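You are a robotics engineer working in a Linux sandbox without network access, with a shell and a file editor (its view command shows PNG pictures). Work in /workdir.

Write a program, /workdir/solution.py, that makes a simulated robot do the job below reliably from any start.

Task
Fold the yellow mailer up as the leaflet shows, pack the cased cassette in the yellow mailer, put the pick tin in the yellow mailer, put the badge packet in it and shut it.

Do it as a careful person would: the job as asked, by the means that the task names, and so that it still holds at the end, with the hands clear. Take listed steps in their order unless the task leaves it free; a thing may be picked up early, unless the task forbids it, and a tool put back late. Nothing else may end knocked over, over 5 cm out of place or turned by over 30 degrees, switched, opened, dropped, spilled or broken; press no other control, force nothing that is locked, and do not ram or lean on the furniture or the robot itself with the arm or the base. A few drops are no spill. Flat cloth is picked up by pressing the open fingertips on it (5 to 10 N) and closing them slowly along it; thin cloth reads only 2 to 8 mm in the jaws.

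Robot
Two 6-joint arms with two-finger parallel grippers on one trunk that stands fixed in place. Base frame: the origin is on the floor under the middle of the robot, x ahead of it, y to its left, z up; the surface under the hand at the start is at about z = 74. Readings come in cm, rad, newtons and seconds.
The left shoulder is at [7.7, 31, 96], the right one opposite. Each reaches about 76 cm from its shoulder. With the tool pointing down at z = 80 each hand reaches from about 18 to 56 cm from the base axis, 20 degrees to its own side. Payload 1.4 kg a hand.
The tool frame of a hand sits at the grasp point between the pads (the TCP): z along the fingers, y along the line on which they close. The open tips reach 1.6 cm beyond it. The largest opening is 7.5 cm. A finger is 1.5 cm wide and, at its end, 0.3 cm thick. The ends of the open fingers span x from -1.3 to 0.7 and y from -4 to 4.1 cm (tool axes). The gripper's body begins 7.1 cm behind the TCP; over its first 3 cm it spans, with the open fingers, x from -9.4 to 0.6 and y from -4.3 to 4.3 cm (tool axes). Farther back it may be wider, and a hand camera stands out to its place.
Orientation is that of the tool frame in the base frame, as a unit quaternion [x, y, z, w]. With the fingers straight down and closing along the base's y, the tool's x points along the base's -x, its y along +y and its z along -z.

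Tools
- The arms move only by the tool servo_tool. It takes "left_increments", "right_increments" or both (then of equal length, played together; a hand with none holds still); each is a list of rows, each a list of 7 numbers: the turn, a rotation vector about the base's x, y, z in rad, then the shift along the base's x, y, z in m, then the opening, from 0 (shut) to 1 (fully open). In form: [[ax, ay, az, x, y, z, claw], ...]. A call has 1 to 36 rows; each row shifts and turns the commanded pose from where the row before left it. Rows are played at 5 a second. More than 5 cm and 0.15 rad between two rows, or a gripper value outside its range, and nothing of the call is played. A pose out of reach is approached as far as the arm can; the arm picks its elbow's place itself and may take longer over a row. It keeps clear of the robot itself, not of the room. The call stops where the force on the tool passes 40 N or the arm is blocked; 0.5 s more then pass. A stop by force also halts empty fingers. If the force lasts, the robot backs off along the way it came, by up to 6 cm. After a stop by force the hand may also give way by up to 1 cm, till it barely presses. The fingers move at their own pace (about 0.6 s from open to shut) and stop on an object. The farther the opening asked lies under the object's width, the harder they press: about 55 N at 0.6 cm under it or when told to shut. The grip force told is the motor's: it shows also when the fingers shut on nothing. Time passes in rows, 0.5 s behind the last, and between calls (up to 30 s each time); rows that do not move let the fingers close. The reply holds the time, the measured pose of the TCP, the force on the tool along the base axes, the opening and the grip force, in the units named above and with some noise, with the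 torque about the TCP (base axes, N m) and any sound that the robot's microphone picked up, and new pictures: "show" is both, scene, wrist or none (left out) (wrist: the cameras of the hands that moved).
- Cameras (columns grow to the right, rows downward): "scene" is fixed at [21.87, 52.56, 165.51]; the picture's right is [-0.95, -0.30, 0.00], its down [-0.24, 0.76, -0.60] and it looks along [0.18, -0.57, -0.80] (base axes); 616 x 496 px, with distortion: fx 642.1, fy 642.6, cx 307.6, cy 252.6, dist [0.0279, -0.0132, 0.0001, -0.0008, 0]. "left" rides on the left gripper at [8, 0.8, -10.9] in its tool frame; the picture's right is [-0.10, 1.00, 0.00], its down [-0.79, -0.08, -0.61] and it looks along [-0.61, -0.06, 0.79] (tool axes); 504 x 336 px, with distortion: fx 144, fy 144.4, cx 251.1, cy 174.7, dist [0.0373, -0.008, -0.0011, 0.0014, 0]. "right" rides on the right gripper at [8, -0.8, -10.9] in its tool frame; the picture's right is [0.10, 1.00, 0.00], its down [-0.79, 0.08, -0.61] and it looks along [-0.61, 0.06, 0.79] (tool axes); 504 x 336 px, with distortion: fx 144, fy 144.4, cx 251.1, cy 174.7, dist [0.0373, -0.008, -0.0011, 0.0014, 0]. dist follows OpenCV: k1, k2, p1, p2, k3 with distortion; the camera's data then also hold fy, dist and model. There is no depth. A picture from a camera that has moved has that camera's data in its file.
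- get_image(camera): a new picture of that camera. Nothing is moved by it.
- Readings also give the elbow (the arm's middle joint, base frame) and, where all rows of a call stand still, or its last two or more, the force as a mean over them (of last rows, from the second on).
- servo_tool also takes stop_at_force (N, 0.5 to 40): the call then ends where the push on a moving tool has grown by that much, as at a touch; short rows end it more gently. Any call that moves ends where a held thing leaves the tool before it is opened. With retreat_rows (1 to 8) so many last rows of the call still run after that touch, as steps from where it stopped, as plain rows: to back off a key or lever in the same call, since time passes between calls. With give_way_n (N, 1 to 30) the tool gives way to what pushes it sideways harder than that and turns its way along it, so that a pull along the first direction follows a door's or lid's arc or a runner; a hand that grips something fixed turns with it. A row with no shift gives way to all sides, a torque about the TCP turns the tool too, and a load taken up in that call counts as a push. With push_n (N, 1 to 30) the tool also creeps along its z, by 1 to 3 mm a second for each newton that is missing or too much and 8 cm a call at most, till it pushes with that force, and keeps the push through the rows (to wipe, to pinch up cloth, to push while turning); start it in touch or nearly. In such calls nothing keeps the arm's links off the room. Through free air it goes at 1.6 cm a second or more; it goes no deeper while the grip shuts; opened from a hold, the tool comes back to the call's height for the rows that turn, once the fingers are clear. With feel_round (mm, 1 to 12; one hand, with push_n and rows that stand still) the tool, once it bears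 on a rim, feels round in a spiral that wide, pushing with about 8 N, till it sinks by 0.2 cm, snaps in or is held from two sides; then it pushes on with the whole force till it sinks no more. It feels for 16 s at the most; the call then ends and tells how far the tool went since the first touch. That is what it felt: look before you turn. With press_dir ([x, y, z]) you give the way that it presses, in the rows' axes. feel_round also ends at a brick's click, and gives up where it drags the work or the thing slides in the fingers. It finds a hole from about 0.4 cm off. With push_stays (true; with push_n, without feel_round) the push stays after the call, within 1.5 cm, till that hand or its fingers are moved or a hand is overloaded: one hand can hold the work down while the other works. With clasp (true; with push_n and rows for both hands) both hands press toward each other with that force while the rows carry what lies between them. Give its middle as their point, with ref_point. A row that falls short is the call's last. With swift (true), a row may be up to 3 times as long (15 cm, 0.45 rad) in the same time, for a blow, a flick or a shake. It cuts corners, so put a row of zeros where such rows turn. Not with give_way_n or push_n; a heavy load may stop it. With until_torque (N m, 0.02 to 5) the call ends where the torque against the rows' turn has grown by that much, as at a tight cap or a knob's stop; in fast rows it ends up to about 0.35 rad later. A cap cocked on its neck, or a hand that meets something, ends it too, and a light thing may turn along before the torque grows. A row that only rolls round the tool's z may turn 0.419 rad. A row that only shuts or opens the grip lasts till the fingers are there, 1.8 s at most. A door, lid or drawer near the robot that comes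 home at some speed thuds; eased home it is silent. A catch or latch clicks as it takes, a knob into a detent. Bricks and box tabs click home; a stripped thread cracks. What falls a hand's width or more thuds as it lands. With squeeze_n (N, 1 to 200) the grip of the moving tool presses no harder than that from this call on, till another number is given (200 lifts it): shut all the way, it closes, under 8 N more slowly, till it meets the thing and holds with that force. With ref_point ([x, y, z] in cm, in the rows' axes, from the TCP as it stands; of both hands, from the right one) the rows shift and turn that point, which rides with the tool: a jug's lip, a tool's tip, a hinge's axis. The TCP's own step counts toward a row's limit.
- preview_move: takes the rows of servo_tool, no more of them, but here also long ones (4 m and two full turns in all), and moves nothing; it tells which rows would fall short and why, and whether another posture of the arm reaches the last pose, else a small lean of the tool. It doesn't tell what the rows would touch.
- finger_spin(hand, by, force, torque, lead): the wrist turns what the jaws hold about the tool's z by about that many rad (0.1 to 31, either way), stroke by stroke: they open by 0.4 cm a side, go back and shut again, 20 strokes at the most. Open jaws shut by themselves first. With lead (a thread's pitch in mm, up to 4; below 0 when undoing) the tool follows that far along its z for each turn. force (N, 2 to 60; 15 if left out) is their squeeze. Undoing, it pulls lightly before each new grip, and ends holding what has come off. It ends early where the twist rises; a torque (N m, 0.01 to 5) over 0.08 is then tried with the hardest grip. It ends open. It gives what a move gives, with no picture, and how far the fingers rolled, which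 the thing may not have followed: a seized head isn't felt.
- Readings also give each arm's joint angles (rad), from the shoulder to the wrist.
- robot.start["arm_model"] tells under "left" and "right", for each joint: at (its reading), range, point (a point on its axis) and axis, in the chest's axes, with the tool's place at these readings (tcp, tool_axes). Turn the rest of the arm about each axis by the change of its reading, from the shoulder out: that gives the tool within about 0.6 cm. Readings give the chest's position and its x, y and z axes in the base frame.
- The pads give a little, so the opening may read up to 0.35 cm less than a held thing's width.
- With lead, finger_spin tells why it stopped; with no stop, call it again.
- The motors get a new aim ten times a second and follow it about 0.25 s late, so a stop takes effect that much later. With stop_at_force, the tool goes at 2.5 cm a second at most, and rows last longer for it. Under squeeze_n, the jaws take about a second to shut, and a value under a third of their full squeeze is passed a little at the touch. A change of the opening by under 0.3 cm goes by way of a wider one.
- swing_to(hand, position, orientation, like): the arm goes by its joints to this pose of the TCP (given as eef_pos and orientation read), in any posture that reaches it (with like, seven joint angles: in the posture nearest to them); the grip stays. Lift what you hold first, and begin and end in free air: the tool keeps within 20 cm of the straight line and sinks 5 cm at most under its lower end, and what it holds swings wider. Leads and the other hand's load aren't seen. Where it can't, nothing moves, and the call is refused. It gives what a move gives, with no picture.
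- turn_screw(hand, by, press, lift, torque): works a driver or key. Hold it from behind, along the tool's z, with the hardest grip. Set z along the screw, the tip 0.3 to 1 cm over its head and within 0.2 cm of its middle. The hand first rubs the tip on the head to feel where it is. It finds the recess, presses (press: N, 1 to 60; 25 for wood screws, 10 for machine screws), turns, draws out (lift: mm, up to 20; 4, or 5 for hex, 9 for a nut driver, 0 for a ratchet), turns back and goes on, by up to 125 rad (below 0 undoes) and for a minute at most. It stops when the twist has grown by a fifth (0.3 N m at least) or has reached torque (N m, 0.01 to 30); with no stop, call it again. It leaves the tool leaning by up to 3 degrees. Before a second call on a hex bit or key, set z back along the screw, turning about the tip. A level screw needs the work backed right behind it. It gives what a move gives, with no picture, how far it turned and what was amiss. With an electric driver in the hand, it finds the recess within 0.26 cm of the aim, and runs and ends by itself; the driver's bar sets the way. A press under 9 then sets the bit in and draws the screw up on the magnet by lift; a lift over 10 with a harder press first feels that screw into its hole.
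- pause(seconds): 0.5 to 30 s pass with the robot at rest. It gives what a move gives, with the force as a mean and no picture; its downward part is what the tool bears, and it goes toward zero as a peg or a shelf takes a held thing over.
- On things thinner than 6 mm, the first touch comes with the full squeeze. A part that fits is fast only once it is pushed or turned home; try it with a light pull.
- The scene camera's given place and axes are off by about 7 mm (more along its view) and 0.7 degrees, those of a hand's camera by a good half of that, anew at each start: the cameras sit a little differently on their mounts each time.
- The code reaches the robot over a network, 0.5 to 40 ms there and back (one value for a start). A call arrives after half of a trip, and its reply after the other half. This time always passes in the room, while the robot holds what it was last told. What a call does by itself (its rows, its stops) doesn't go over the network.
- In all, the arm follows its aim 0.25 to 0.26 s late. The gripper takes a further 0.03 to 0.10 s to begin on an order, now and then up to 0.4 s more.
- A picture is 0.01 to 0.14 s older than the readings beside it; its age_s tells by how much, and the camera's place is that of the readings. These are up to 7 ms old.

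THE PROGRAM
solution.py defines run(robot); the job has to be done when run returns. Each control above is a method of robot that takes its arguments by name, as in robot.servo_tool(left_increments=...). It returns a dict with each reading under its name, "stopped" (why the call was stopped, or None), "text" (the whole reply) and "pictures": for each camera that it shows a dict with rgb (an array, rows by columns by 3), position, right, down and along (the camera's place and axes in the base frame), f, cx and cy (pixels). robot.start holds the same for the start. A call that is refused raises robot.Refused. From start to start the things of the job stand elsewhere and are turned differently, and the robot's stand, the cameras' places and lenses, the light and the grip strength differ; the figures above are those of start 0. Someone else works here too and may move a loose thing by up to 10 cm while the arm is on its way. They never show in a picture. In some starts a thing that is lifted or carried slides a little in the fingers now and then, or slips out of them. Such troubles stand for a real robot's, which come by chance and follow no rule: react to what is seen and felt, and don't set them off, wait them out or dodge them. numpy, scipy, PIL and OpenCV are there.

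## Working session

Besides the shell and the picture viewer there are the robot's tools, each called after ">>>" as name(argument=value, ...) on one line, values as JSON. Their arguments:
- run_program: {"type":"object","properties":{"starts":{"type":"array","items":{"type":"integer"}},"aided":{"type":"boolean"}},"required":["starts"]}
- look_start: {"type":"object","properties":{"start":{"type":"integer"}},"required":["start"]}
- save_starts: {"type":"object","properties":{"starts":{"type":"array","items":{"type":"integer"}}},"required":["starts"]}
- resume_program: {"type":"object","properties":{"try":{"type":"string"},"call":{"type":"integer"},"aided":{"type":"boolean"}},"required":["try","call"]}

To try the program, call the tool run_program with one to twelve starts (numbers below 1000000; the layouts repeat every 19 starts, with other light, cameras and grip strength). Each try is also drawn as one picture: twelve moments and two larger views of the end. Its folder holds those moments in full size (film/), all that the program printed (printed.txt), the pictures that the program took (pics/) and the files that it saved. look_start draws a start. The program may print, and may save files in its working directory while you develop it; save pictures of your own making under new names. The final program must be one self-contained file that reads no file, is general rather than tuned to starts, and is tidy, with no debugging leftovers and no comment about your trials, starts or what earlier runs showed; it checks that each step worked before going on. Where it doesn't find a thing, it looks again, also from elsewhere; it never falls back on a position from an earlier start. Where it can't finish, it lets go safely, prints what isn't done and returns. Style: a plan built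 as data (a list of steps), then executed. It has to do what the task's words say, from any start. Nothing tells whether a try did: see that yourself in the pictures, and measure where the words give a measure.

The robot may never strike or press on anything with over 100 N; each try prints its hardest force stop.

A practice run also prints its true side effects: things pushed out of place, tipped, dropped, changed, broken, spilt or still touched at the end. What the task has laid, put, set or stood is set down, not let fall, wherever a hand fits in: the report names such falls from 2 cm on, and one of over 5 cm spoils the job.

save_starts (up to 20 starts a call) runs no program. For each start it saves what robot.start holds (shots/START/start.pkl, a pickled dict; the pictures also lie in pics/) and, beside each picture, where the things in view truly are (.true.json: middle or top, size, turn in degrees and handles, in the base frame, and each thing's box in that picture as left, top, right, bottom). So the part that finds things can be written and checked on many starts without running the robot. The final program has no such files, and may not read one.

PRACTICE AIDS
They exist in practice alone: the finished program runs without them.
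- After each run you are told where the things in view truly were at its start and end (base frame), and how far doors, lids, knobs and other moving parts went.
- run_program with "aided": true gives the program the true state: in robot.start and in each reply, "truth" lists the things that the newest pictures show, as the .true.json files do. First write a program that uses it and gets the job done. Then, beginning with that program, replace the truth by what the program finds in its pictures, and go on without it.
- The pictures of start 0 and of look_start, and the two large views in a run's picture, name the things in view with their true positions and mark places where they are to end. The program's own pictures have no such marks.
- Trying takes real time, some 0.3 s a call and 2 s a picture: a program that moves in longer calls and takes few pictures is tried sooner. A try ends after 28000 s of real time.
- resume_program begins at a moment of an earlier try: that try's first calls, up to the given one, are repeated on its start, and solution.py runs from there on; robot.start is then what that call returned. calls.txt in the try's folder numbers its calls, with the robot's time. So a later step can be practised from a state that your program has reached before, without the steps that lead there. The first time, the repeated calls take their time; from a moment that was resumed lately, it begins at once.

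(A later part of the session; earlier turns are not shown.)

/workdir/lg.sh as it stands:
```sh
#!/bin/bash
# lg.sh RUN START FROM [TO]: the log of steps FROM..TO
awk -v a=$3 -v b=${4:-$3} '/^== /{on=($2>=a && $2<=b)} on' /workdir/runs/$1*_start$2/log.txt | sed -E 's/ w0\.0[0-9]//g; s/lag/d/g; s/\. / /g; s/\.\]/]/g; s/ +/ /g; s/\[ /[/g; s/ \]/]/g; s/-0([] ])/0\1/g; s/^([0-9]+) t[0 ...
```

```bash
cd /workdir; cat dev/g_items.py
```

```text
# ---------------------------------------------------------------- steps: looking round and making room

def survey(job):
    """Looks at the blank from several sides, which also calibrates the arms, then finds the rest."""
    mailer = job.mailer
    views = job.views()
    mailer.search(views, 25, 180)
    middle = np.clip(mailer.pose[1, 3], -12, 2)
    for x, aside, height, yaw, lean, toward in [(38, 12, 15, 0, 10, 0), (42, 17, 14, 0, 55, 90), (32, 15, 15, 70, 10, 0),
                                                (45, 12, 16, 0, 50, 0), (38, 29, 22, 0, 20, 0)]:
        job.move({side: [(put((x, middle - sign * aside, TABLE + height), attitude(sign * yaw, lean, sign * toward)), JAWS)]
                  for side, sign in SIDES.items()}, WORLD, rest=2)
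        views += job.views()
    mailer.search(views[::2], 12, 40)
    mailer.errors = mailer.fit(views, np.geomspace(6, 0.5, 14), (3, 3, 0.1, 1, 1, 10))[0]
    if not mailer.track(views, 1, {}) or min(np.divide(*mailer.support(views[camera::3])) for camera in range(3)) < 0.6:
        raise Trouble("the cameras do not agree on the flat mailer")
    for item in job.items.values():
        if item.search(views[:3] + views[-6:]) < 0.62:
            find(job, item)
    job.room = Room(views, mailer, job.items.values())
    job.middle = best_middle(job)


def find(job, item):
    """Looks for an item from more and more places."""
    sign = SIDES[item.side]
    for x, aside in [(None, None), (36, 26), (46, 19), (30, 14), (44, 34), (30, 34)]:
        if x:
            job.travel(item.side, put((x, job.middle - sign * aside, TABLE + 22), attitude(0, 25, 0)), JAWS, rest=2)
        if item.search(job.views("scene", item.side)) > 0.62:
            return
    raise Trouble(f"the {item.name} is not to be seen")


def flat_place(job, y):
    """Where the blank is to lie for folding: on the table's edge at most, and short of what stands behind."""
    return squared(min(max(35, job.room.near + 6), job.room.far(y) - 32), y)


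# Where the leaning hands pass low over the table, as (half width, from y, to y) in the blank's frame.
SWEPT_LOW = [(27, -3, 19)]
SWEPT_TALL = {"ears": [(35.5, 8.5, 29), (29.5, -1.5, 9), (26.5, -16, 0)], "walls": [(36.5, -16, 9), (22, 0, 33)]}


def barred(job, item, middle, stages):
    """A test for the points that the blank or a hand will sweep over in these stages of the work at this y."""
    flat = flat_place(job, middle)
    places = [blend(job.mailer.pose, flat, share) for share in np.linspace(0, 1, 6)] + [squared(41, middle)]
    places = [invert(place) for place in places]
    swept = [area for stage in stages for area in SWEPT_TALL[stage]] if item.size[2] > 3 else SWEPT_LOW

    def test(points):
        x, y, _ = carry(invert(flat), points).T
        return (any(np.any((abs(x) < half) & (low < y) & (y < high)) for half, low, high in swept)
                or any(job.mailer.covers(carry(place, points)).any() for place in places))
    return test


def in_the_way(job, middle, stage, margin):
    """The items that have to be moved before a stage, the outermost first."""
    items = [item for item in job.items.values() if (stage == "ears" or item.size[2] > 3)
             and (barred(job, item, middle, [stage])(item.footprint(item.pose, margin, margin))
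                  or item.size[2] < 3 and not can_pack(job, item, item.pose, margin))]
    return sorted(items, key=lambda item: -abs(item.pose[1, 3] - middle))


def way_out(job, item, middle, stage):
    """A way to take an item to where it can stay for the rest of the folding, or at least for this stage."""
    lasting = stage == "ears" and item.size[2] > 3 and way_aside(job, item, barred(job, item, middle, SWEPT_TALL))
    return lasting or way_aside(job, item, barred(job, item, middle, [stage]))


def best_middle(job):
    """The y for the folding that needs few things moved, with a place for each of them."""
    def trouble(middle):
        moves = len(in_the_way(job, middle, "ears", 1) + in_the_way(job, middle, "walls", 1))
        return 10 * moves + abs(middle - job.mailer.pose[1, 3]) / 2 + (middle + 4) ** 2 / 4

    def homeless(middle):
        poses, count = {item: item.pose for item in job.items.values()}, 0
        for item in in_the_way(job, middle, "ears", 0.5):
            way = way_out(job, item, middle, "ears")
            count += way is None
            item.pose = way[1] if way else item.pose
        for item, pose in poses.items():
            item.pose = pose
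        return count

    counts = {}
    for middle in sorted(range(-12, 5, 2), key=trouble):
        counts[middle] = homeless(middle)
        if not counts[middle]:
            break
    return min(counts, key=counts.get)


def make_room(job, stage):
    for item in in_the_way(job, job.middle, stage, 0.5):
        if way_out(job, item, job.middle, stage):
            move_aside(job, item, lambda: way_out(job, item, job.middle, stage))


def has_room(job, stage):
    return not any(way_out(job, item, job.middle, stage) for item in in_the_way(job, job.middle, stage, -0.5))


def square_up(job):
    """Slides the blank to its place under the fingertips of both hands. It slips, so they go farther than it has to."""
    job.look(2)
    if is_square(job):
        return
    place = flat_place(job, job.middle)
    ends = np.array([[-12, 0, 0], [12, 0, 0]])
    shares = np.linspace(0, min(1.6, 12 / abs(carry(job.towards(place), ends) - ends).max()), 8)

    def path_for(x, y, lean):
        rotation = job.towards(place)[:3, :3] @ attitude(90, lean, 90 + np.sign(x) * 30)
        return [put(carry(job.towards(place, share), (x, y, 0)), rotation) for share in shares]

    spots = {}
    for side, sign in SIDES.items():
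        choices = [(sign * x, y, lean) for lean in (0, 15, 30) for x, y in ((12, 0), (10, 6), (16, 0), (10, -5), (9, 12))]
        spots[side] = job.easiest(side, choices, lambda spot: [raised(pose, z) for pose in path_for(*spot) for z in (0, 12)])
    job.move({side: [(raised(path_for(*spots[side])[0], 12), 0)] for side in SIDES})
    job.look(2)
    job.move({side: [(raised(path_for(*spots[side])[0], 2), 0)] for side in SIDES})
    job.move({side: [(raised(path_for(*spots[side])[0], -1.2), 0)] for side in SIDES}, step=1.0)
    job.drag({side: [raised(pose, -1.2) for pose in path_for(*spots[side])[1:]] for side in SIDES})
    job.mailer.pose = job.mailer.pose @ job.towards(place, shares[-1] / 1.6)
    job.stand_by()
    job.look(3)


def is_square(job):
    offset = gap(job.mailer.pose, flat_place(job, job.middle))
    return np.hypot(*offset[:2]) < 2.5 and abs(np.degrees(offset[5])) < 6


# ---------------------------------------------------------------- steps: picking and packing

Grasp = namedtuple("Grasp", "skew short lean flip")

PACKING_PLACE = squared(40, -3)


def packing_grasps(item, skews=(0, 12, -12)):
    return [Grasp(*values) for values in product(skews, [0], (20, 26) if item.size[0] < 8 else (0, 10, 20), (0, 180))]


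def all_grasps():
    return [Grasp(*values) for values in product((0, 12, -12, 24, -24), (0, 1.5), (0, 15, 30, -20, -30, 40, 48), (0, 180))]


def holding(item, grasp, skewed=False):
    """The tool's pose in an item's frame. A skewed grasp turns the item square as the fingers shut."""
    height = max(item.size[2] - 2.5, 0.3 + 0.65 * np.sin(np.radians(abs(grasp.lean))))
    tool = put((-grasp.short, 0, height - item.size[2] / 2), attitude(*np.array([grasp.skew * skewed, grasp.lean, grasp.skew * skewed])))
    return frame(rotation=turn(Z, grasp.flip)) @ tool


def hovering(job, item, tool, box):
    """Where the hand can take its last look, or None; a standing item shows its colour only from the side."""
    aside = tool[:3, 1] * np.sign(tool[1, 1])
    poses = [frame(7 * Z + distance * aside) @ tool for distance in ((12, -12, 8) if item.size[2] > 3 else [0])]
    return next((pose for pose in poses if pose[1, 3] > -50 and job.is_clear(item.side, [pose], box)), None)


def can_take(job, item, pose, grasp, box):
    tool = pose @ holding(item, grasp, True)
    tips = carry(tool, list(product((-2, 0.7), (-4.3, 4.3), [1])))
    others = [other for other in job.items.values() if other is not item and not other.packed]
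    return (not any(other.covers(tips, 0).any() for other in others)
            and job.is_clear(item.side, [tool, raised(tool, 9)], box) and hovering(job, item, tool, box) is not None)


def packing_poses(job, item, grasp):
    """In the mailer's frame: the tool beside the box, over it and down in it.
    A standing cassette goes along the back wall; the lying things go on the floor, or on a lying cassette."""
    cassette, height = job.items["cased cassette"], CARD + item.size[2] / 2
    if item.size[2] > 3:
        place = frame((item.slot, 3.4, height), turn(X, 6) @ turn(Z, 180))
    elif item is cassette:
        place = frame((item.slot, 0, height), turn(Z, 180))
    else:
        place = frame((item.slot, -1.1, height + cassette.size[2] * (cassette.size[2] < 3)), turn(Z, 90))
    tool = place @ holding(item, grasp._replace(flip=0))
    above = frame((0, -2.4 * (item.size[2] > 3), 10)) @ tool
    return frame((SIDES[item.side] * 19 - item.slot, -1, 1)) @ above, above, tool


def way_in(job, item, pose, box, **limits):
    """A grasp for packing an item that lies at this pose, and the way from there to the box; None if there is none."""
    for grasp in packing_grasps(item, **limits):
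        if can_take(job, item, pose, grasp, box):
            start = raised(pose @ holding(item, grasp, True), 5)
            way = job.way_round(item.side, start, box @ packing_poses(job, item, grasp)[0], box)
            if way:
                return grasp, [start, *way]
    return None


def can_pack(job, item, pose, margin, **limits):
    """Whether an item could be packed from a pose, even if the box came to stand a little nearer to it than planned."""
    box = frame(unit((pose - PACKING_PLACE)[:3, 3] * (1, 1, 0)) * (1.5 + margin)) @ PACKING_PLACE
    return way_in(job, item, pose, box if job.box is None else job.box, **limits) is not None


def sidle_up(item, tool):
    """A way round an item that barely fits the jaws: one finger comes down beside it and pushes, the other follows."""
    def tipped(angle, push):
        aside = JAWS / 2 - item.size[1] / 2 + push
        return about(carry(tool, (0, JAWS / 2 - aside, 1.6)), along, angle) @ tool @ frame((0, -aside, 0))

    along = unit(np.cross(Z, tool[:3, 1]))
    return [raised(tipped(17, -1.4), 3), tipped(17, -1.4), tipped(17, 0.8), tipped(0, 1.3)]


def pick_up(job, item, plan):
    """Lifts an item, looking again just before. The plan gives a grasp and a place for it, which are returned."""
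    side, opening = item.side, min(JAWS, item.size[1] + 3.3)
    for _ in range(4):
        way = plan()
        if way is None:
            raise Trouble(f"there is no way to move the {item.name}")
        before, grasp = item.pose, way[0]
        tool = before @ holding(item, grasp, True)
        job.travel(side, hovering(job, item, tool, job.box), opening, rest=2)
        match, item.pose = item.fit(job.views(side), before)
        change = gap(before, item.pose)
        if match < 0.5:
            find(job, item)
        elif np.linalg.norm(change[:3]) < 2 and abs(change[5]) < 0.2:
            tool = item.pose @ holding(item, grasp, True)
            tight = opening - item.size[1] < 1.5
            poses = sidle_up(item, tool) if tight else [raised(tool, 4.5), tool]
            job.go(side, (raised(tool, 6), opening), base=WORLD)
            job.go(side, *[(pose, opening) for pose in poses], base=WORLD, step=0.8 if tight else 1.5)
            job.pinch(side, item.size[1] - 0.5, item.size[1] + 0.4, squeeze_n=25)
            job.go(side, (raised(poses[-1], 4), 0), base=WORLD, step=1.5)
            return way
    raise Trouble(f"the {item.name} keeps moving")


def lower(job, item, tool, above):
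    """Takes the held item down till the tool is at this pose; returns how far it stays above that."""
    job.go(item.side, (above, 0), base=WORLD, step=3)
    job.check_hold(item.side, item.size[1] - 0.5, item.size[1] + 0.4)
    for pose in (raised(tool, 4), raised(tool, 2), tool):
        job.go(item.side, (pose, 0), base=WORLD, step=1.5, rest=1)
        height = job.hands.pose(item.side)[2, 3]
        if height > pose[2, 3] + 1.6:
            break
    return height - tool[2, 3]


def release(job, item, above):
    opening = min(JAWS, job.hands.width(item.side) + 1.0)
    job.grip(item.side, opening, rest=2)
    job.go(item.side, (above, opening), base=WORLD, step=1.5, squeeze_n=200)


def set_down(job, item, tool):
    lower(job, item, tool, raised(tool, 4))
    release(job, item, raised(tool, 4))


def free_places(job, item, is_barred):
    """Places on the item's side of the table from which it can be packed, the nearest first."""
    others = [other for other in job.items.values() if other is not item and not other.packed]
    spots = product(np.arange(22, 62, 1.5), np.arange(6, 54, 1.5) * -SIDES[item.side])
    for x, y in sorted(spots, key=lambda xy: np.linalg.norm(xy - item.pose[:2, 3])):
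        centre = np.array([[x, y, TABLE]])
        if not job.room.is_free(centre).all() or is_barred(centre):
            continue
        for yaw in range(-80, 100, 20):
            place = frame((x, y, item.pose[2, 3]), turn(Z, yaw))
            fingers = item.footprint(place, 0.5, 2)
            if (job.room.is_free(fingers).all() and item.footprint(place, 0, 0)[:, 1].min() > job.room.right
                    and not any(other.covers(fingers, 0.5).any() for other in others)
                    and not is_barred(item.footprint(place, 1.2, 1.2)) and can_pack(job, item, place, 1.2, skews=[0])):
                yield place
                yield place @ frame(rotation=turn(Z, 180))


def way_aside(job, item, is_barred):
    """A grasp, and a free place not barred to which it can take the item; None if there is none."""
    places = list(islice(free_places(job, item, is_barred), 100))
    for grasp in all_grasps():
        if places and can_take(job, item, item.pose, grasp, job.box):
            start = raised(item.pose @ holding(item, grasp, True), 4)
            for place in places:
                tool = place @ holding(item, grasp)
                between = [blend(start, raised(tool, 4), share) for share in (1, 0.75, 0.5, 0.25)]
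                if job.is_clear(item.side, [tool, *between], job.box):
                    return grasp, place
    return None


def move_aside(job, item, plan):
    grasp, item.pose = pick_up(job, item, plan)
    set_down(job, item, item.pose @ holding(item, grasp))
    job.stand_by(item.side)
    find(job, item)


def peek(job, item):
    """Looks into the box from above and notes whether the item is there."""
    job.go(item.side, (leaning(0, -2, 12, 15), 4), rest=2)
    views = job.look(1.5)
    reach = 2.2 if item.size[2] < 3 else 20
    item.packed = max(item.area_in_box(view, job.mailer.pose, reach) for view in views) > 4
    job.go(item.side, (leaning(SIDES[item.side] * 16, -4, 14, 20), 4))
    job.stand_by(item.side)


def pack(job, name):
    """Puts an item in the box. If it does not go down there, it is taken back to where it lay."""
    def near_box(points):
        return (abs(carry(invert(job.box), points)[:, 0]) < 19).any()

    item = job.items[name]
    if item.lifted:
        peek(job, item)
        if item.packed:
            return
    find(job, item)
    if way_in(job, item, item.pose, job.box) is None:
        move_aside(job, item, lambda: way_aside(job, item, near_box))
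    grasp, way = pick_up(job, item, lambda: way_in(job, item, item.pose, job.box))
    item.lifted = True
    job.go(item.side, *[(pose, 0) for pose in way], base=WORLD, step=3)
    job.check_hold(item.side, item.size[1] - 0.5, item.size[1] + 0.4)
    _, above, tool = (job.box @ pose for pose in packing_poses(job, item, grasp))
    if lower(job, item, tool, above) > 2.5:
        job.go(item.side, *[(pose, 0) for pose in [above, *way[::-1]]], base=WORLD, step=3)
        set_down(job, item, raised(way[0], -5))
        raise Trouble(f"the {name} does not go down into the box")
    release(job, item, above)
    peek(job, item)


def is_packed(job, name):
    return job.items[name].packed
```

```bash
cd /workdir; cat dev/d_sight.py
```

```text
# ---------------------------------------------------------------- pictures

def beads(*rods):
    """Rows of (x, y, z, radius) strung along rods, each given by its two end balls."""
    return np.vstack([np.linspace(a, b, 2 + int(np.linalg.norm(np.subtract(a, b)[:3]) / min(a[3], b[3])))
                      for a, b in rods])


def arm_balls(arm, pose, opening):
    """Balls that cover an arm whose tool is at this pose."""
    joints, axes = arm.links(arm.solve(arm.command_for(pose))[0])[:2]
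    motor = joints[4] + 6.5 * np.sign(arm.axes[4, 0]) * axes[4]
    links = beads(*[([*a, 6.0], [*b, 5.5]) for a, b in zip(joints[:3], joints[1:4])],
                  ([*joints[3], 4.5], [*motor, 4.5]), ([*joints[4], 4.0], [*motor, 4.5]))
    rods = [((-4.4, 0, -11, 3.6), (-4.4, 0, -21, 4.0)), ((0, 0, -11, 1.2), (8, 0, -11, 1.2)),
            ((8, -0.8, -11, 2.2), (8, 0.8, -11, 2.2))]
    rods += [((x, -3.6, -8.3, 2.3), (x, 3.6, -8.3, 2.3)) for x in (-1, -4.4, -7.8)]
    rods += [((0, sign * (opening / 2 + 0.2), 1.1, 1.0), (x, sign * (opening / 2 + 1.3), -6.2, 2.0))
             for sign in (-1, 1) for x in (-0.5, -3.5, -6.5)]
    hand = beads(*rods)
    return np.vstack([links, np.c_[carry(pose, hand[:, :3]), hand[:, 3]]])


def robot_balls(hands):
    """Balls that cover the robot, to tell which parts of a picture it hides."""
    shelf = beads(*[((x, -40, 83.2, 4.8), (x, 40, 83.2, 4.8)) for x in (12.7, 6, -1)])
    return np.vstack([shelf, *[arm_balls(hands.arm[side], hands.pose(side), hands.width(side)) for side in SIDES]])


class View:
    """A picture with its camera, and how the errors of arms and mounts displace that camera."""

    COARSE = 4

    def __init__(self, picture, slope, errors, balls):
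        self.rgb = cv2.GaussianBlur(picture["rgb"].astype(np.float32), (0, 0), 0.6)
        self.given = frame(picture["position"], np.c_[picture["right"], picture["down"], picture["along"]])
        self.lens = np.array([[picture["f"], 0, picture["cx"]], [0, picture["fy"], picture["cy"]], [0, 0, 1]])
        self.dist = np.array(picture["dist"], float)
        self.slope = slope
        self.displace(slope @ errors)
        green, blue = self.rgb[..., 1], self.rgb[..., 2]
        yellow = (np.minimum(green, self.rgb[..., 0]) - blue) / (green + 12)
        self.layers = np.dstack([yellow, np.log(green + 12), self.clear_range(balls)])
        some = self.rgb[::6, ::6].reshape(-1, 3)
        grey = some[(some.min(1) > 0.62 * some.max(1)) & (some.min(1) > 50) & (some.max(1) < 245)]
        white = np.median(np.r_[grey / grey[:, 1:2], np.ones((20, 3))], 0)
        self.hsv = cv2.cvtColor((self.rgb / white / 255).astype(np.float32), cv2.COLOR_RGB2HSV)

    def displace(self, six):
        self.pose = frame(self.given[:3, 3] + six[:3], spin(six[3:]) @ self.given[:3, :3])
        self.eye = self.pose[:3, 3]

    def rays(self, pixels):
        flat = cv2.undistortPoints(np.asarray(pixels, float).reshape(-1, 1, 2), self.lens, self.dist)[:, 0]
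        rays = np.c_[flat, np.ones(len(flat))] @ self.pose[:3, :3].T
        return rays / np.linalg.norm(rays, axis=1, keepdims=True)

    def pixels(self, points):
        """Where points show in the picture; far outside it if they are not in front of the lens."""
        local = carry(invert(self.pose), points)
        depth = np.maximum(local[..., 2], 1e-3)
        x, y = local[..., 0] / depth, local[..., 1] / depth
        k1, k2, p1, p2, _ = self.dist
        r2 = x * x + y * y
        radial = 1 + k1 * r2 + k2 * r2 * r2
        flat = np.stack([x * radial + 2 * p1 * x * y + p2 * (r2 + 2 * x * x),
                         y * radial + 2 * p2 * x * y + p1 * (r2 + 2 * y * y)], -1)
        limit = 1.1 * np.sum((self.lens[:2, 2] / self.lens[0, 0]) ** 2)
        return np.where((r2 < limit)[..., None], flat * np.diag(self.lens)[:2] + self.lens[:2, 2], -1e4)

    def clear_range(self, balls):
        """For each pixel, how far the camera sees before the robot is in the way."""
        height, width = self.rgb.shape[:2]
        grid = (np.mgrid[:height // self.COARSE, :width // self.COARSE] + 0.5) * self.COARSE - 0.5
        rays = self.rays(np.dstack(grid[::-1]))
        clear = np.full(len(rays), 500.0)
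        for *centre, radius in balls:
            centre = centre - self.eye
            distance = np.linalg.norm(centre)
            if distance > radius + 2.5:
                covered = rays @ centre > np.sqrt(distance ** 2 - radius ** 2)
                clear[covered] = np.minimum(clear[covered], distance - radius / 2)
        clear = clear.reshape(grid.shape[1:]).astype(np.float32)
        return cv2.resize(clear, (width, height), interpolation=cv2.INTER_NEAREST)

    def sample(self, pixels, layers=None):
        pixels = pixels.astype(np.float32)
        return cv2.remap(self.layers if layers is None else layers, pixels[..., 0], pixels[..., 1], cv2.INTER_LINEAR)


# ---------------------------------------------------------------- finding the mailer

class Outline:
    """Points along the edges of all panels, and a map that tells which panel lies where in the blank."""

    SCALE, MARGIN = 10, 36
    NAMES = list(PANELS)
    GRID = np.array([[x, y, 0] for x in np.arange(-24, 25, 3) for y in np.arange(-12, 32, 2.5)], float)

    def __init__(self):
        self.map = np.full([2 * self.SCALE * self.MARGIN] * 2, 255, np.uint8)
        owner, points, tangents = [], [], []
        for index, (_, _, _, corners) in enumerate(PANELS.values()):
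            corners = np.array(corners, float)
            cv2.fillPoly(self.map, [np.round((corners + self.MARGIN) * self.SCALE).astype(np.int32)], index)
            for a, b in zip(corners, np.roll(corners, -1, 0)):
                count = int(np.linalg.norm(b - a) / 0.8)
                for share in (np.arange(count) + 0.5) / max(count, 1):
                    owner.append(index)
                    points.append([*(a + share * (b - a)), CARD / 2])
                    tangents.append([*unit(b - a), 0])
        self.owner, self.points, self.tangents = np.array(owner), np.array(points), np.array(tangents)
        self.hangs_on = np.eye(len(PANELS), dtype=bool)
        for index, (parent, *_) in enumerate(PANELS.values()):
            if parent:
                self.hangs_on[index] |= self.hangs_on[self.NAMES.index(parent)]

    def panel_at(self, xy):
        cells = np.clip(np.round((xy + self.MARGIN) * self.SCALE), 0, len(self.map) - 1).astype(int)
        return self.map[cells[..., 1], cells[..., 0]]

    def first_hit(self, poses, eye, targets):
        """The first panel on the way from the eye through each target, and how far past the target it is."""
        rotations = poses[:, :3, :3]
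        origins = np.einsum("kji,kj->ki", rotations, eye - poses[:, :3, 3])[:, None]
        rays = (targets - eye) @ rotations
        share = (CARD / 2 - origins[..., 2]) / (rays[..., 2] + 1e-9)
        hit = self.panel_at(origins[..., :2] + share[..., None] * rays[..., :2]) == np.arange(len(poses))[:, None]
        share = np.where(hit & (share > 0), share, np.inf)
        return share.argmin(0), (share.min(0) - 1) * np.linalg.norm(targets - eye, axis=1)

    def edges(self, poses, eye, among=None):
        """Visible edge points: their panel, place, the way across the edge, and whether no card is behind."""
        chosen = slice(None) if among is None else among[self.owner]
        owner = self.owner[chosen]
        rotations = poses[owner, :3, :3]
        points = np.einsum("nij,nj->ni", rotations, self.points[chosen]) + poses[owner, :3, 3]
        tangents = np.einsum("nij,nj->ni", rotations, self.tangents[chosen])
        normals = rotations[:, :, 2]
        across = np.cross(tangents, points - eye)
        broadside = np.linalg.norm(across, axis=1) / np.linalg.norm(points - eye, axis=1)
        across /= np.linalg.norm(across, axis=1, keepdims=True)
        across *= np.sign((across * np.cross(tangents, normals)).sum(1))[:, None]
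        inner = points - 0.1 * across
        points = points + CARD / 2 * normals * np.clip(4 * (across * normals).sum(1), -1, 1)[:, None]
        behind, beyond = self.first_hit(poses, eye, points + 0.3 * across)
        level = (abs((poses[behind, :3, 2] * normals).sum(1)) > 0.95) & (abs(beyond) < 1.5)
        seen = (self.first_hit(poses, eye, inner)[1] > -0.5) & (beyond > -0.7) & ~level & (broadside > 0.3)
        return owner[seen], points[seen], across[seen], np.isinf(beyond[seen])


def edge_profiles(view, points, across, free, reach):
    """Searches across each edge point: offsets in cm, edge strength at each, and the pixels to a cm."""
    centre = view.pixels(points)
    step = (view.pixels(points + 0.02 * across) - centre) / 0.02
    scale = np.linalg.norm(step, axis=1, keepdims=True) + 1e-6
    span = np.clip(scale * reach, 2.0, 45.0)
    offsets = np.linspace(-1, 1, 25) * span
    half = np.maximum(1.3, span / 12)
    before, after = (view.sample(centre[:, None] + (offsets + shift)[..., None] * (step / scale)[:, None])
                     for shift in (-half, half))
    rim = (before[..., 0] - after[..., 0] - 0.08) / 0.25 * (before[..., 0] > 0.45)
    fold = (abs(before[..., 1] - after[..., 1]) - 0.04) / 0.2 * (np.minimum(before, after)[..., 0] > 0.4)
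    shown = np.minimum(before, after)[..., 2] > np.linalg.norm(points - view.eye, axis=1)[:, None]
    shown &= shown[:, 12:13]
    return offsets / scale, np.maximum(np.where(free[:, None], rim, fold), 0) * shown, scale[:, 0], shown[:, 12]


class Mailer:
    """What is known of the mailer, and of the errors of arms and cameras, from all pictures so far."""

    PER_ARM = len(Kinematics.SPREAD)
    WOBBLE = np.r_[[0.09] * 3, np.radians([0.16] * 3)]

    def __init__(self, hands):
        self.hands = hands
        self.outline = Outline()
        self.pose = frame((38, 0, TABLE))
        self.folds, self.locked = dict.fromkeys(PANELS, 0.0), {"base"}
        spread = np.r_[Kinematics.SPREAD, Kinematics.SPREAD, [0.6] * 3, np.radians([0.5] * 3)]
        self.errors, self.certainty = np.zeros(len(spread)), np.diag(spread ** -2.0)

    def columns(self, side):
        first = list(SIDES).index(side) * self.PER_ARM
        return slice(first, first + self.PER_ARM)

    def view(self, camera, picture):
        slope = np.zeros((6, len(self.errors)))
        if camera in SIDES:
            arm = self.hands.arm[camera]
            tool, part = arm.sensitivity(arm.solve(self.hands.read_pose(camera))[0])
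            part = lever(picture["position"] - tool[:3, 3]) @ part
            part[:, -6:] = np.kron(np.eye(2), tool[:3, :3])
            slope[:, self.columns(camera)] = part
        else:
            slope[:, -6:] = np.eye(6)
        return View(picture, slope, self.errors, robot_balls(self.hands))

    def covers(self, points):
        """Which points, given in the mailer's frame, lie under the flat blank."""
        return self.outline.panel_at(points[..., :2]) < 255

    def panel_poses(self, **changed):
        return np.array([self.pose @ placement(name, {**self.folds, **changed}) for name in PANELS])

    def search(self, views, radius, swing):
        """Finds the mailer on the table, within a radius and a turn of where it was, by the yellow in the pictures."""
        owner = self.outline.panel_at(Outline.GRID[:, :2])
        flat, owner = Outline.GRID[owner < 255], owner[owner < 255]
        poses = np.array([placement(name, self.folds) for name in PANELS])[owner]
        points = np.einsum("nij,nj->ni", poses[:, :3, :3], flat) + poses[:, :3, 3]
        for cell, angle in ((2.5, 10), (1, 3)):
            steps = np.arange(-round(radius / cell), round(radius / cell) + 1) * cell
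            shifts, best = np.array([[x, y, 0] for x in steps for y in steps]), (-np.inf, None)
            for yaw in np.arange(-round(swing / angle), round(swing / angle) + 1) * angle:
                pose = level(self.pose) @ frame(rotation=turn(Z, yaw))
                places, score = carry(pose, points) + shifts[:, None], 0
                for view in views:
                    seen = view.sample(view.pixels(places))
                    shown = seen[..., 2] > np.linalg.norm(places - view.eye, axis=2)
                    score = score + (np.clip((seen[..., 0] - 0.55) * 10, -1, 1) * shown).sum(1)
                best = max(best, (score.max(), frame(shifts[score.argmax()]) @ pose), key=lambda entry: entry[0])
            self.pose, radius, swing = best[1], 3, 9

    def track(self, views, doubt, ranges):
        """Fits the pose, known to within doubt, and the folds named in ranges; tells if the pictures bear it out."""
        pose, folds = self.pose, self.folds
        spread = (doubt, doubt, 0.1, 1, 1, 3 * doubt)
        rockings = (0, folds["back wall"]) if 8 < folds["back wall"] < 70 else (0,)
        for radius in (0, 12):
            fits = []
            for rocked in rockings:
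                self.pose, self.folds = level(pose), {**folds, "base": rocked}
                if radius:
                    self.search(views, radius, 40)
                loose = self.settle(views, spread, ranges)
                found, count = np.array([self.support([view]) for view in views]).T
                fits.append((found.sum() / (count.sum() + 15), self.pose, self.folds, loose, found > 0.5 * count))
            share, self.pose, self.folds, loose, agrees = max(fits, key=lambda entry: entry[0])
            if share > 0.55:
                good = [view for view, agreed in zip(views, agrees) if agreed]
                self.errors, self.certainty = self.fit(good, (1, 0.6, 0.4, 0.3), spread, loose)
                for side in SIDES:
                    self.hands.arm[side].error = self.errors[self.columns(side)]
                for view in views:
                    view.displace(view.slope @ self.errors)
                return True
        self.pose, self.folds = pose, folds
        return False

    def settle(self, views, spread, ranges):
        """Fits the sure panels first, then each unsure fold, then all together; returns the slack of the folds."""
        loose = dict.fromkeys(("base", "back wall"), 8) if self.folds["base"] else {}
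        ranges = {name: limits for name, limits in ranges.items() if name not in loose}
        sure = ~self.outline.hangs_on[:, [Outline.NAMES.index(name) for name in ranges]].any(1)
        self.fit(views, np.geomspace(1.5 * spread[0] + 0.5, 0.5, int(5 + 2 * spread[0])), spread, loose, sure)
        for name, (low, high) in ranges.items():
            self.scan(views, name, low, high)
            loose[name] = 6
        self.fit(views, (1, 0.7, 0.5, 0.4), spread, loose)
        return loose

    def support(self, views, name=None, **changed):
        """How many of the visible edge points of a panel and those on it lie on an edge, and how many there are."""
        among = self.outline.hangs_on[:, Outline.NAMES.index(name or "base")]
        poses, found, count = self.panel_poses(**changed), 0.0, 0
        for view in views:
            _, points, across, free = self.outline.edges(poses, view.eye, among)
            if len(points):
                offsets, strength, _, shown = edge_profiles(view, points, across, free, 0.3)
                found += (np.minimum(strength, 1) * (1 - 0.3 * np.linspace(-1, 1, 25) ** 2)).max(1).sum()
                count += shown.sum()
        return found, count

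    def scan(self, views, name, low, high):
        """Sets a fold to the angle in this range that the pictures bear out best."""
        angles = np.arange(low, high + 1, 4.0)
        found, count = np.array([self.support(views, name, **{name: angle}) for angle in angles]).T
        self.folds[name] = angles[np.argmax(found - 0.45 * count - abs(angles - self.folds[name]) / 30)]

    def fit(self, views, reaches, doubt, loose=(), among=None):
        """Moves pose and folds onto the edges seen, and returns what these tell of the errors."""
        known, first = len(self.errors), 6 + len(PANELS)
        slack = [dict(loose).get(name, 0.05 if name in self.locked else 1.5) for name in PANELS]
        spread = np.r_[doubt[:3], np.radians([*doubt[3:], *slack]), np.ones(known), np.tile(self.WOBBLE, len(views))]
        shared = slice(first, first + known)
        prior = np.diag(spread ** -2.0)
        prior[shared, shared] = self.certainty
        start, start_folds, change = self.pose, np.array(list(self.folds.values())), np.zeros(len(spread))
        for reach in reaches:
            normal, pull, poses = prior.copy(), -prior @ change, self.panel_poses()
            for index, view in enumerate(views):
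                own = slice(first + known + 6 * index, first + known + 6 * index + 6)
                view.displace(view.slope @ (self.errors + change[shared]) + change[own])
                rows, offsets, weights = self.measure(view, poses, reach, among)
                mapping = np.zeros((first + 6, len(spread)))
                mapping[:first, :first] = np.eye(first)
                mapping[first:, shared], mapping[first:, own] = view.slope, np.eye(6)
                normal += mapping.T @ (rows.T * weights @ rows) @ mapping
                pull += mapping.T @ (rows.T * weights @ offsets)
            change += np.linalg.solve(normal, pull)
            self.pose = frame(start[:3, 3] + change[:3], spin(change[3:6]) @ start[:3, :3])
            self.folds = dict(zip(PANELS, start_folds + np.degrees(change[6:first])))
        return self.errors + change[shared], np.linalg.inv(np.linalg.inv(normal)[shared, shared])

    def measure(self, view, poses, reach, among):
        """Offsets of the edges in a picture, their weights, and how pose, folds and camera would move them."""
        owner, points, across, free = self.outline.edges(poses, view.eye, among)
        offsets, strength, scale, _ = edge_profiles(view, points, across, free, reach)
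        peak = np.minimum(strength, 1.5) * (1 - 0.6 * np.linspace(-1, 1, 25) ** 2)
        near = abs(np.arange(25) - peak.argmax(1)[:, None]) <= 1 + 12 / np.clip(scale * reach, 2, 45)[:, None]
        offset = (offsets * near * strength ** 3).sum(1) / ((near * strength ** 3).sum(1) + 1e-9)
        noise = (0.6 / scale) ** 2 + np.where(free, 0.12, 0.3) ** 2 + (0.25 * reach) ** 2
        weights = np.minimum(peak.max(1), 1) / noise / (1 + offset ** 2 / (0.1 * reach ** 2 + (0.8 / scale) ** 2))
        moment = np.cross(points, across)
        hinges = np.zeros((len(points), len(PANELS)))
        for index, (_, outward, crease, _) in enumerate(PANELS.values()):
            axis, pivot = poses[index, :3, :3] @ np.cross(outward, Z), carry(poses[index], outward * crease)
            hinges[:, index] = (moment - np.cross(pivot, across)) @ axis * self.outline.hangs_on[owner, index]
        rows = np.c_[across, moment - np.cross(self.pose[:3, 3], across), hinges,
                     -across, np.cross(view.eye, across) - moment]
        return rows, offset, weights
```

```bash
cd /workdir; cat runs/076_start68/printed.txt | head -30; ./lg.sh 076 68 14 | cut -c1-260 | head -70
```

```text
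Not yet done: crease the back wall.
Not yet done: crease the back wall.
Trouble (roll the right wall in): the arms stopped in row 8 (right hand): the force on the tool passed its limit at 40 N (the readings are from after the stop); the commanded pose is now the measured one.
Trouble (crease the tuck flap): the right hand cannot reach [49. -6. 98.].
Not yet done: crease the tuck flap.
Trouble (crease the tuck flap): the right hand cannot reach [49. -5. 98.].
Not yet done: crease the tuck flap.
Not yet done: fold the lid's wings in.
Trouble (fold the lid's wings in): the left hand cannot reach [35. 10. 84.].
Not yet done: fold the lid's wings in.
Trouble (fold the lid's wings in): the left hand cannot reach [35. 10. 84.].
Not yet done: fold the lid's wings in.
Trouble (fold the lid's wings in): the left hand cannot reach [35. 10. 84.].
Not yet done: fold the lid's wings in.
FAILED at 20 fold the lid's wings in t 672.2
== 14 roll the right wall in call 329 t 446
330 1712>1605 L[-9 2.4 4.5] d[0 0.1 -0.3] F[0 -1 2] w3.17
331 1712>1606 L[-8.9 2.4 4.4] d[0 0.1 -0.2] F[0 -1 1] w0.89 g51
332 1655>1625 R[26.4 0.6 9.3] d[0.1 0 -0.2] F[0 0 1] L[-9.6 2.5 4.4] d[-0.1 0 -0.2] F[1 1 1] w0.89 g51 M[35.3 -3.7 75.4 -89 8]
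333 1655>1626 R[25.3 1.5 3.5] d[-3.2 -1 -2.2] F[-2 -4 5] cassette[35.7 -36.6 77.5 1 114] STOP stopped in row 8 (right hand): the force on the tool passed its li
# Trouble (roll the right wall in): the arms stopped in row 8 (right hand): the force on the tool passed its limit at 40 N (the readings are from after the stop); the commanded pose is now the measured one.
334 1927>1916 R[25.4 1.5 3.5] d[-0.1 0 0] F[0 -1 4] w2.99
335 1927>1918 R[27.2 -1 5.5] d[0.1 0.4 0.7] F[0 3 -2] w2.99 cassette[35.7 -39.2 74.8 1 180]
336 1927>1916 L[-9.5 2.5 4.4] d[0 0 0] F[-1 -1 0] w3.00 M[35.4 -3.5 74.1 -88 0]
337 1927>1918 L[-9.8 -0.5 6.8] d[-0.1 -0.2 0.1] F[1 1 -1] w3.00
338 1919>1018 R[20.4 -2.3 16.8] d[0.1 0.5 0.4] F[1 -2 0] w3.96 L[-21.7 -1.4 17] d[0.2 0 0] F[-1 0 0] w3.97
339 257>2025 R[20.5 -2.1 17.1] d[0 0.2 0.2] F[0 1 -1] w3.96
340 257>2025 L[-21.6 -1.4 17] d[0.1 0 0] F[0 0 -1] w3.97
 LOOK33 pics..126 ok 0.77/896 0.9s M[35.7 -4 73.8 -89.3] err[0.3 -0.5 -1.3] row=86(0) rwt=29(-0) riw=112(0)
```

```bash
cd /workdir; cat dev/x_dev.py; cat dev/a_kin.py | sed -n 60,180p
```

```text
import pickle, base64, sys, time, traceback
np.set_printoptions(precision=1, suppress=True, linewidth=200)
LOG = open('log.txt', 'w')
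def log(*a):
    print(*a, file=LOG); LOG.flush()
def short(n):
    return ''.join(w[0] for w in n.split()) if ' ' in n else n
def plain(v):
    if isinstance(v, np.ndarray): return ('nd', v.tolist())
    if isinstance(v, dict): return {k: plain(x) for k, x in v.items()}
    if isinstance(v, np.generic): return v.item()
    if isinstance(v, (list, tuple)): return type(v)(plain(x) for x in v)
    return v
def unplain(v):
    if isinstance(v, tuple) and len(v) == 2 and v[0] == 'nd': return np.array(v[1])
    if isinstance(v, dict): return {k: unplain(x) for k, x in v.items()}
    if isinstance(v, (list, tuple)): return type(v)(unplain(x) for x in v)
    return v
class Spy:
    def __init__(s, robot):
        s.real, s.start, s.Refused, s.calls, s.pics, s.job = robot, robot.start, robot.Refused, 0, 0, None
        s.truth, s.shown, s.t, s.lastpics, s.looks = {}, {}, 0, {}, []
        s.take(robot.start)
    def take(s, r):
        for t in r.get('truth') or []: s.truth[t['name']] = t
        s.t = r.get('time_s', s.t)
    def angles(s):
        return {k[14:].replace(' flap', ''): t['now'] for k, t in s.truth.items() if 'now' in t and k.startswith('yellow')}
    def pose(s):
        m = s.truth.get('yellow mailer')
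        return m and np.array([*m['centre'], m['yaw'], m['tilt']])
    def where(s):
        names = [f for f in traceback.extract_stack()[:-2] if f.name not in ('play', 'move', 'go', 'grip', 'pinch', 'both', 'carry_out', 'run', 'dev_run', '<module>', '<listcomp>', 'moved', 'servo_tool', 'pause') and f.filename == log.__code__.co_filename]
        return '>'.join(f'{f.name[:12]}:{f.lineno}' for f in names[-2:])
    def moved(s, r, sides):
        s.calls += 1; s.take(r); out = f'{s.calls} t{s.t:.0f} {s.where()}'
        job = s.job
        for h in sides:
            job.hands.reading = r
            tip = carry(invert(job.mailer.pose) @ job.hands.pose(h), [0, 0, 1.6])
            lag = invert(job.mailer.pose)[:3, :3] @ gap(job.hands.read_pose(h), job.hands.command[h])[:3]
            out += f" {h[0].upper()}{tip} lag{lag} F{(invert(job.mailer.pose)[:3,:3]@r[h+'_force']).round().astype(int)} w{r[h+'_gripper_width']:.2f}" + (f" g{r[h+'_grasp_force']:.0f}" if r[h+'_gripper_width']>0.5 and r[h+'_grasp_force']>1 else '')
        out = ' '.join(out.split()).replace('[ ', '[')
        A = s.angles()
        ch = {k: v for k, v in A.items() if abs(v - s.shown.get(k, 0)) > 3}; s.shown.update(ch)
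        if ch: out += ' | ' + ' '.join(f'{short(k)}={v:.0f}' for k, v in ch.items())
        p = s.pose()
        if p is not None and (abs(p - s.shown.get('M', 0)) > [0.4, 0.4, 0.4, 2, 3]).any(): s.shown['M'] = p; out += f' M{p}'
        for n in ('cased cassette', 'pick tin', 'badge packet'):
            t = s.truth.get(n)
            if t:
                p = np.array([*t['centre'], t['yaw'], t['tilt']])
                if (abs(p - s.shown.get(n, 0)) > [0.6, 0.6, 0.6, 5, 5]).any(): s.shown[n] = p; out += f' {n.split()[1]}{p}'
        for line in r['text'].splitlines():
            if 'heard' in line or 'reach' in line: out += ' !' + line.strip().replace('approached as far as the arm can: ','')[:90]
        if r['stopped']: out += ' STOP ' + str(r['stopped'])[:66]
        log(out)
        return r
    def servo_tool(s, **k):
        return s.moved(s.real.servo_tool(**k), [h for h in SIDES if h + '_increments' in k])
    def swing_to(s, **k):
        return s.moved(s.real.swing_to(**k), [k['hand']])
    def pause(s, **k):
        return s.moved(s.real.pause(**k), [])
    def get_image(s, camera):
        r = s.real.get_image(camera=camera); s.calls += 1; s.pics += 1; s.take(r)
        s.lastpics[camera] = s.pics
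        return r
def snapshot(job):
    spy = job.robot
    part = lambda o, *skip: {k: v for k, v in vars(o).items() if k not in skip}
    room = job.room and {**part(job.room), 'free': np.packbits(job.room.free).tobytes()}
    return plain(dict(call=spy.calls, truth=spy.truth, start={k: spy.start[k] for k in ('arm_model', 'chest position')},
                hands=part(job.hands, 'robot', 'arm', 'reading'), mailer=part(job.mailer, 'hands', 'outline'),
                items={n: part(i) for n, i in job.items.items()}, room=room, job=part(job, 'robot', 'hands', 'mailer', 'items', 'room')))
def restore(job, st):
    vars(job.hands).update(st['hands']); vars(job.mailer).update(st['mailer']); vars(job).update(st['job'])
    job.mailer.locked.add('base')
    for n, i in job.items.items(): vars(i).update(st['items'][n])
    if st['room']:
        job.room = Room.__new__(Room); vars(job.room).update(st['room'])
        job.room.free = np.unpackbits(np.frombuffer(st['room']['free'], np.uint8)).reshape(Room.SHAPE) > 0
    for h in SIDES: job.hands.arm[h].error = job.mailer.errors[job.mailer.columns(h)]
_track = Mailer.track
def track(self, views, doubt, ranges):
    spy = self.hands.robot
    rec = dict(pics=dict(spy.lastpics), doubt=doubt, ranges=dict(ranges), call=spy.calls, truth=dict(spy.truth),
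               reading={k: v for k, v in self.hands.reading.items() if k.startswith(('left', 'right'))},
               mailer={k: v for k, v in vars(self).items() if k not in ('hands', 'outline')})
    rec = plain(rec); rec['mailer']['locked'] = set(self.locked); t0 = time.process_time()
    ok = _track(self, views, doubt, ranges)
    spy.looks.append(rec); pickle.dump(spy.looks, open('looks.pkl', 'wb'), 2)
    f, c = self.support(views); A = spy.angles(); p = spy.pose()
    est = np.array([*self.pose[:3, 3], bearing(self.pose)])
    out = f'   LOOK{len(spy.looks)-1} pics..{spy.pics} {"ok" if ok else "FAILED"} {f/max(c,1):.2f}/{c} {time.process_time()-t0:.1f}s M{est}'
    if p is not None: out += f' err{np.r_[est[:2]-p[:2], wrap(est[3]-p[3])]}'
    out += ' ' + ' '.join(f'{short(k)}={v:.0f}' + (f'({A[k]:.0f})' if k in A else '') for k, v in self.folds.items() if k in ranges or abs(v - A.get(k, v)) > 6)
    log(out)
    return ok
Mailer.track = track
_search, _fit = Item.search, Item.fit
DEPTH = [0]
def item_note(self, kind, match, pose):
    spy = SPY[0]; t = spy.truth.get(self.name)
    est = np.array([*pose[:3, 3], bearing(pose)]) if pose is not None else None
    log(f'   {kind} {self.name} pics..{spy.pics} {match:.2f} {est} size{self.size}' + (f" err{np.r_[est[:3]-t['centre'], wrap(est[3]-t['yaw'],180)]}" if t and pose is not None else ''))
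def isearch(self, *a, **k):
    DEPTH[0] += 1; m = _search(self, *a, **k); DEPTH[0] -= 1; item_note(self, 'SEARCH', m, self.pose); return m
def ifit(self, *a, **k):
    r = _fit(self, *a, **k)
    if not DEPTH[0]: item_note(self, 'FIT', *r)
    return r
Item.search, Item.fit = isearch, ifit
SPY = []
_print = print
def print(*a, **k):
    _print(*a, **k)
    if 'file' not in k: log('#', *a)
def run(robot):
    st = STATE and unplain(pickle.loads(base64.b64decode(STATE)))
    spy = Spy(robot); SPY.append(spy)
    if st:
        spy.start.update(st['start']); spy.calls = st['call']; spy.truth = {**st['truth'], **spy.truth}
        spy.shown = spy.angles()
    job = spy.job = Job(spy); states = {}
    if st: restore(job, st)
    for index, step in enumerate(PLAN):
        if st and index < st['index']: continue
        states[index] = {**snapshot(job), 'index': index}; pickle.dump(states, open('states.pkl', 'wb'), 2)
        if index >= STOP: print('stopped before', index, 't', spy.t); return
        log(f'== {index} {step.title} call {spy.calls} t {spy.t:.0f}')
        try: ok = carry_out(job, step)
        except Exception:
            print(traceback.format_exc()[-900:]); return
        if not ok: print('FAILED at', index, step.title, 't', spy.t); return
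    print('ALL DONE t', spy.t)

def blend(a, b, share):
    twist = spin_vector(b[:3, :3] @ a[:3, :3].T)
    return frame(a[:3, 3] + share * (b[:3, 3] - a[:3, 3]), spin(share * twist) @ a[:3, :3])


def gap(a, b):
    """Shift and rotation vector that lead from pose a to pose b."""
    return np.r_[b[:3, 3] - a[:3, 3], spin_vector(b[:3, :3] @ a[:3, :3].T)]


def lever(arm):
    """Maps a small shift and turn at one point to the shift and turn at another, this far from it."""
    matrix = np.eye(6)
    matrix[:3, 3:] = [[0, arm[2], -arm[1]], [-arm[2], 0, arm[0]], [arm[1], -arm[0], 0]]
    return matrix


def wrap(degrees, period=360):
    return (degrees + period / 2) % period - period / 2


def heading(degrees):
    return np.array([np.cos(np.radians(degrees)), np.sin(np.radians(degrees)), 0.0])


def bearing(pose):
    """The heading of a pose's x axis."""
    return np.degrees(np.arctan2(pose[1, 0], pose[0, 0]))


def level(pose):
    """The pose set down flat on the table."""
    return frame((*pose[:2, 3], TABLE), turn(Z, bearing(pose)))


def attitude(yaw, lean=0.0, toward=0.0):
    """Tool axes: fingers down, the hand's back toward yaw, then the fingers leant toward a heading."""
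    return turn(heading(toward - 90), lean) @ turn(Z, yaw) @ np.diag([-1.0, 1.0, -1.0])


# ---------------------------------------------------------------- arm model

class Kinematics:
    """An arm's chain, with small unknown errors at every link and at the camera's mount."""

    JOINTS = [0, 1, 3, 4, 5, 6]
    WRIST = np.array([-4.4, 0.0, -16.7])
    SPREAD = np.r_[[0.6] * 3, np.radians([0.65] * 3),                       # the arm's foot
                   [0.14] * 18,                                             # link lengths
                   np.radians([0.45, 0.45, 0.45, 2.0, 2.0, 2.0]),           # joint zeros
                   [0.3] * 3, np.radians([0.35] * 3)]                       # camera mount

    def __init__(self, model, chest):
        self.zero = np.array(model["at"])[self.JOINTS]
        self.limits = np.array(model["range"])[self.JOINTS]
        self.points = np.array(model["point"])[self.JOINTS] + chest
        self.axes = np.array([unit(model["axis"][j]) for j in self.JOINTS])
        tool = Rotation.from_matrix(np.array(model["tool_axes"]).T).as_matrix()
        self.tool = frame(model["tcp"] + chest, tool)
        self.error = np.zeros(len(self.SPREAD))
        self.sense = np.sign(self.axes[0, 2])

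    def links(self, q):
        """Nominal joint points, joint axes, link rotations and the tool's pose."""
        pose, points, axes, rotations = np.eye(4), [], [], []
        for point, axis, angle in zip(self.points, self.axes, np.degrees(q - self.zero)):
            pose = pose @ about(point, axis, angle)
            points.append(carry(pose, point))
            axes.append(pose[:3, :3] @ axis)
            rotations.append(pose[:3, :3])
        return np.array(points), np.array(axes), rotations, pose @ self.tool

    def nominal(self, q):
        return self.links(q)[3]

    def sensitivity(self, q):
        """The nominal tool pose, and how each error parameter shifts and turns it."""
        points, axes, rotations, tool = self.links(q)
        tcp = tool[:3, 3]
        slope = np.zeros((6, len(self.SPREAD)))
        slope[:, :6] = lever(tcp - points[0])
        slope[:3, 6:24] = np.hstack(rotations)
        slope[:, 24:30] = np.r_[np.cross(axes, tcp - points).T, axes.T]
        return tool, slope

    def actual(self, pose):
        """Where the tool truly is when it reads this pose."""
        offset = self.sensitivity(self.solve(pose)[0])[1] @ self.error
        return frame(pose[:3, 3] + offset[:3], spin(offset[3:]) @ pose[:3, :3])

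    def solve(self, pose):
        """Joint angles for a nominal pose, and the room left to the nearest joint limit (rad)."""
        wrist = carry(pose, self.WRIST) - self.points[0]
        azimuth = np.arctan2(wrist[1], wrist[0])
        local = spin(-azimuth * Z) @ pose[:3, :3]
        pitch = np.arctan2(-local[2, 2], local[0, 2])
        sway = np.arcsin(np.clip(local[1, 2], -1, 1))
        bent = spin(pitch * Y) @ spin(sway * Z) @ spin(np.pi / 2 * Y)
        twist = bent.T @ local
        roll = np.arctan2(twist[1, 0], twist[0, 0])
        out = np.hypot(*wrist[:2]) - 2.0 - 7.3 * np.cos(pitch)
        up = wrist[2] + self.points[0, 2] - self.points[1, 2] + 7.3 * np.sin(pitch)
        upper, fore, crook = 26.4, 25.22, 0.2402
        cosine = (out ** 2 + up ** 2 - upper ** 2 - fore ** 2) / (2 * upper * fore)
        bend = np.arccos(np.clip(cosine, -1, 1))
        shoulder = np.arctan2(out, up) - np.arctan2(fore * np.sin(bend), upper + fore * np.cos(bend))
        elbow = bend + crook
        q = np.array([self.sense * azimuth, shoulder, elbow, pitch - shoulder - elbow + np.pi / 2,
                      np.pi / 2 - self.sense * sway, self.sense * roll])
        room = min((q - self.limits[:, 0]).min(), (self.limits[:, 1] - q).min(), 2 * (0.96 - cosine))
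        return q, room

    def command_for(self, pose):
        """The pose to command so that the tool truly gets to this one."""
        command = pose
        for _ in range(2):
            offset = self.sensitivity(self.solve(command)[0])[1] @ self.error
            command = frame(pose[:3, 3] - offset[:3], spin(-offset[3:]) @ pose[:3, :3])
        return command
```

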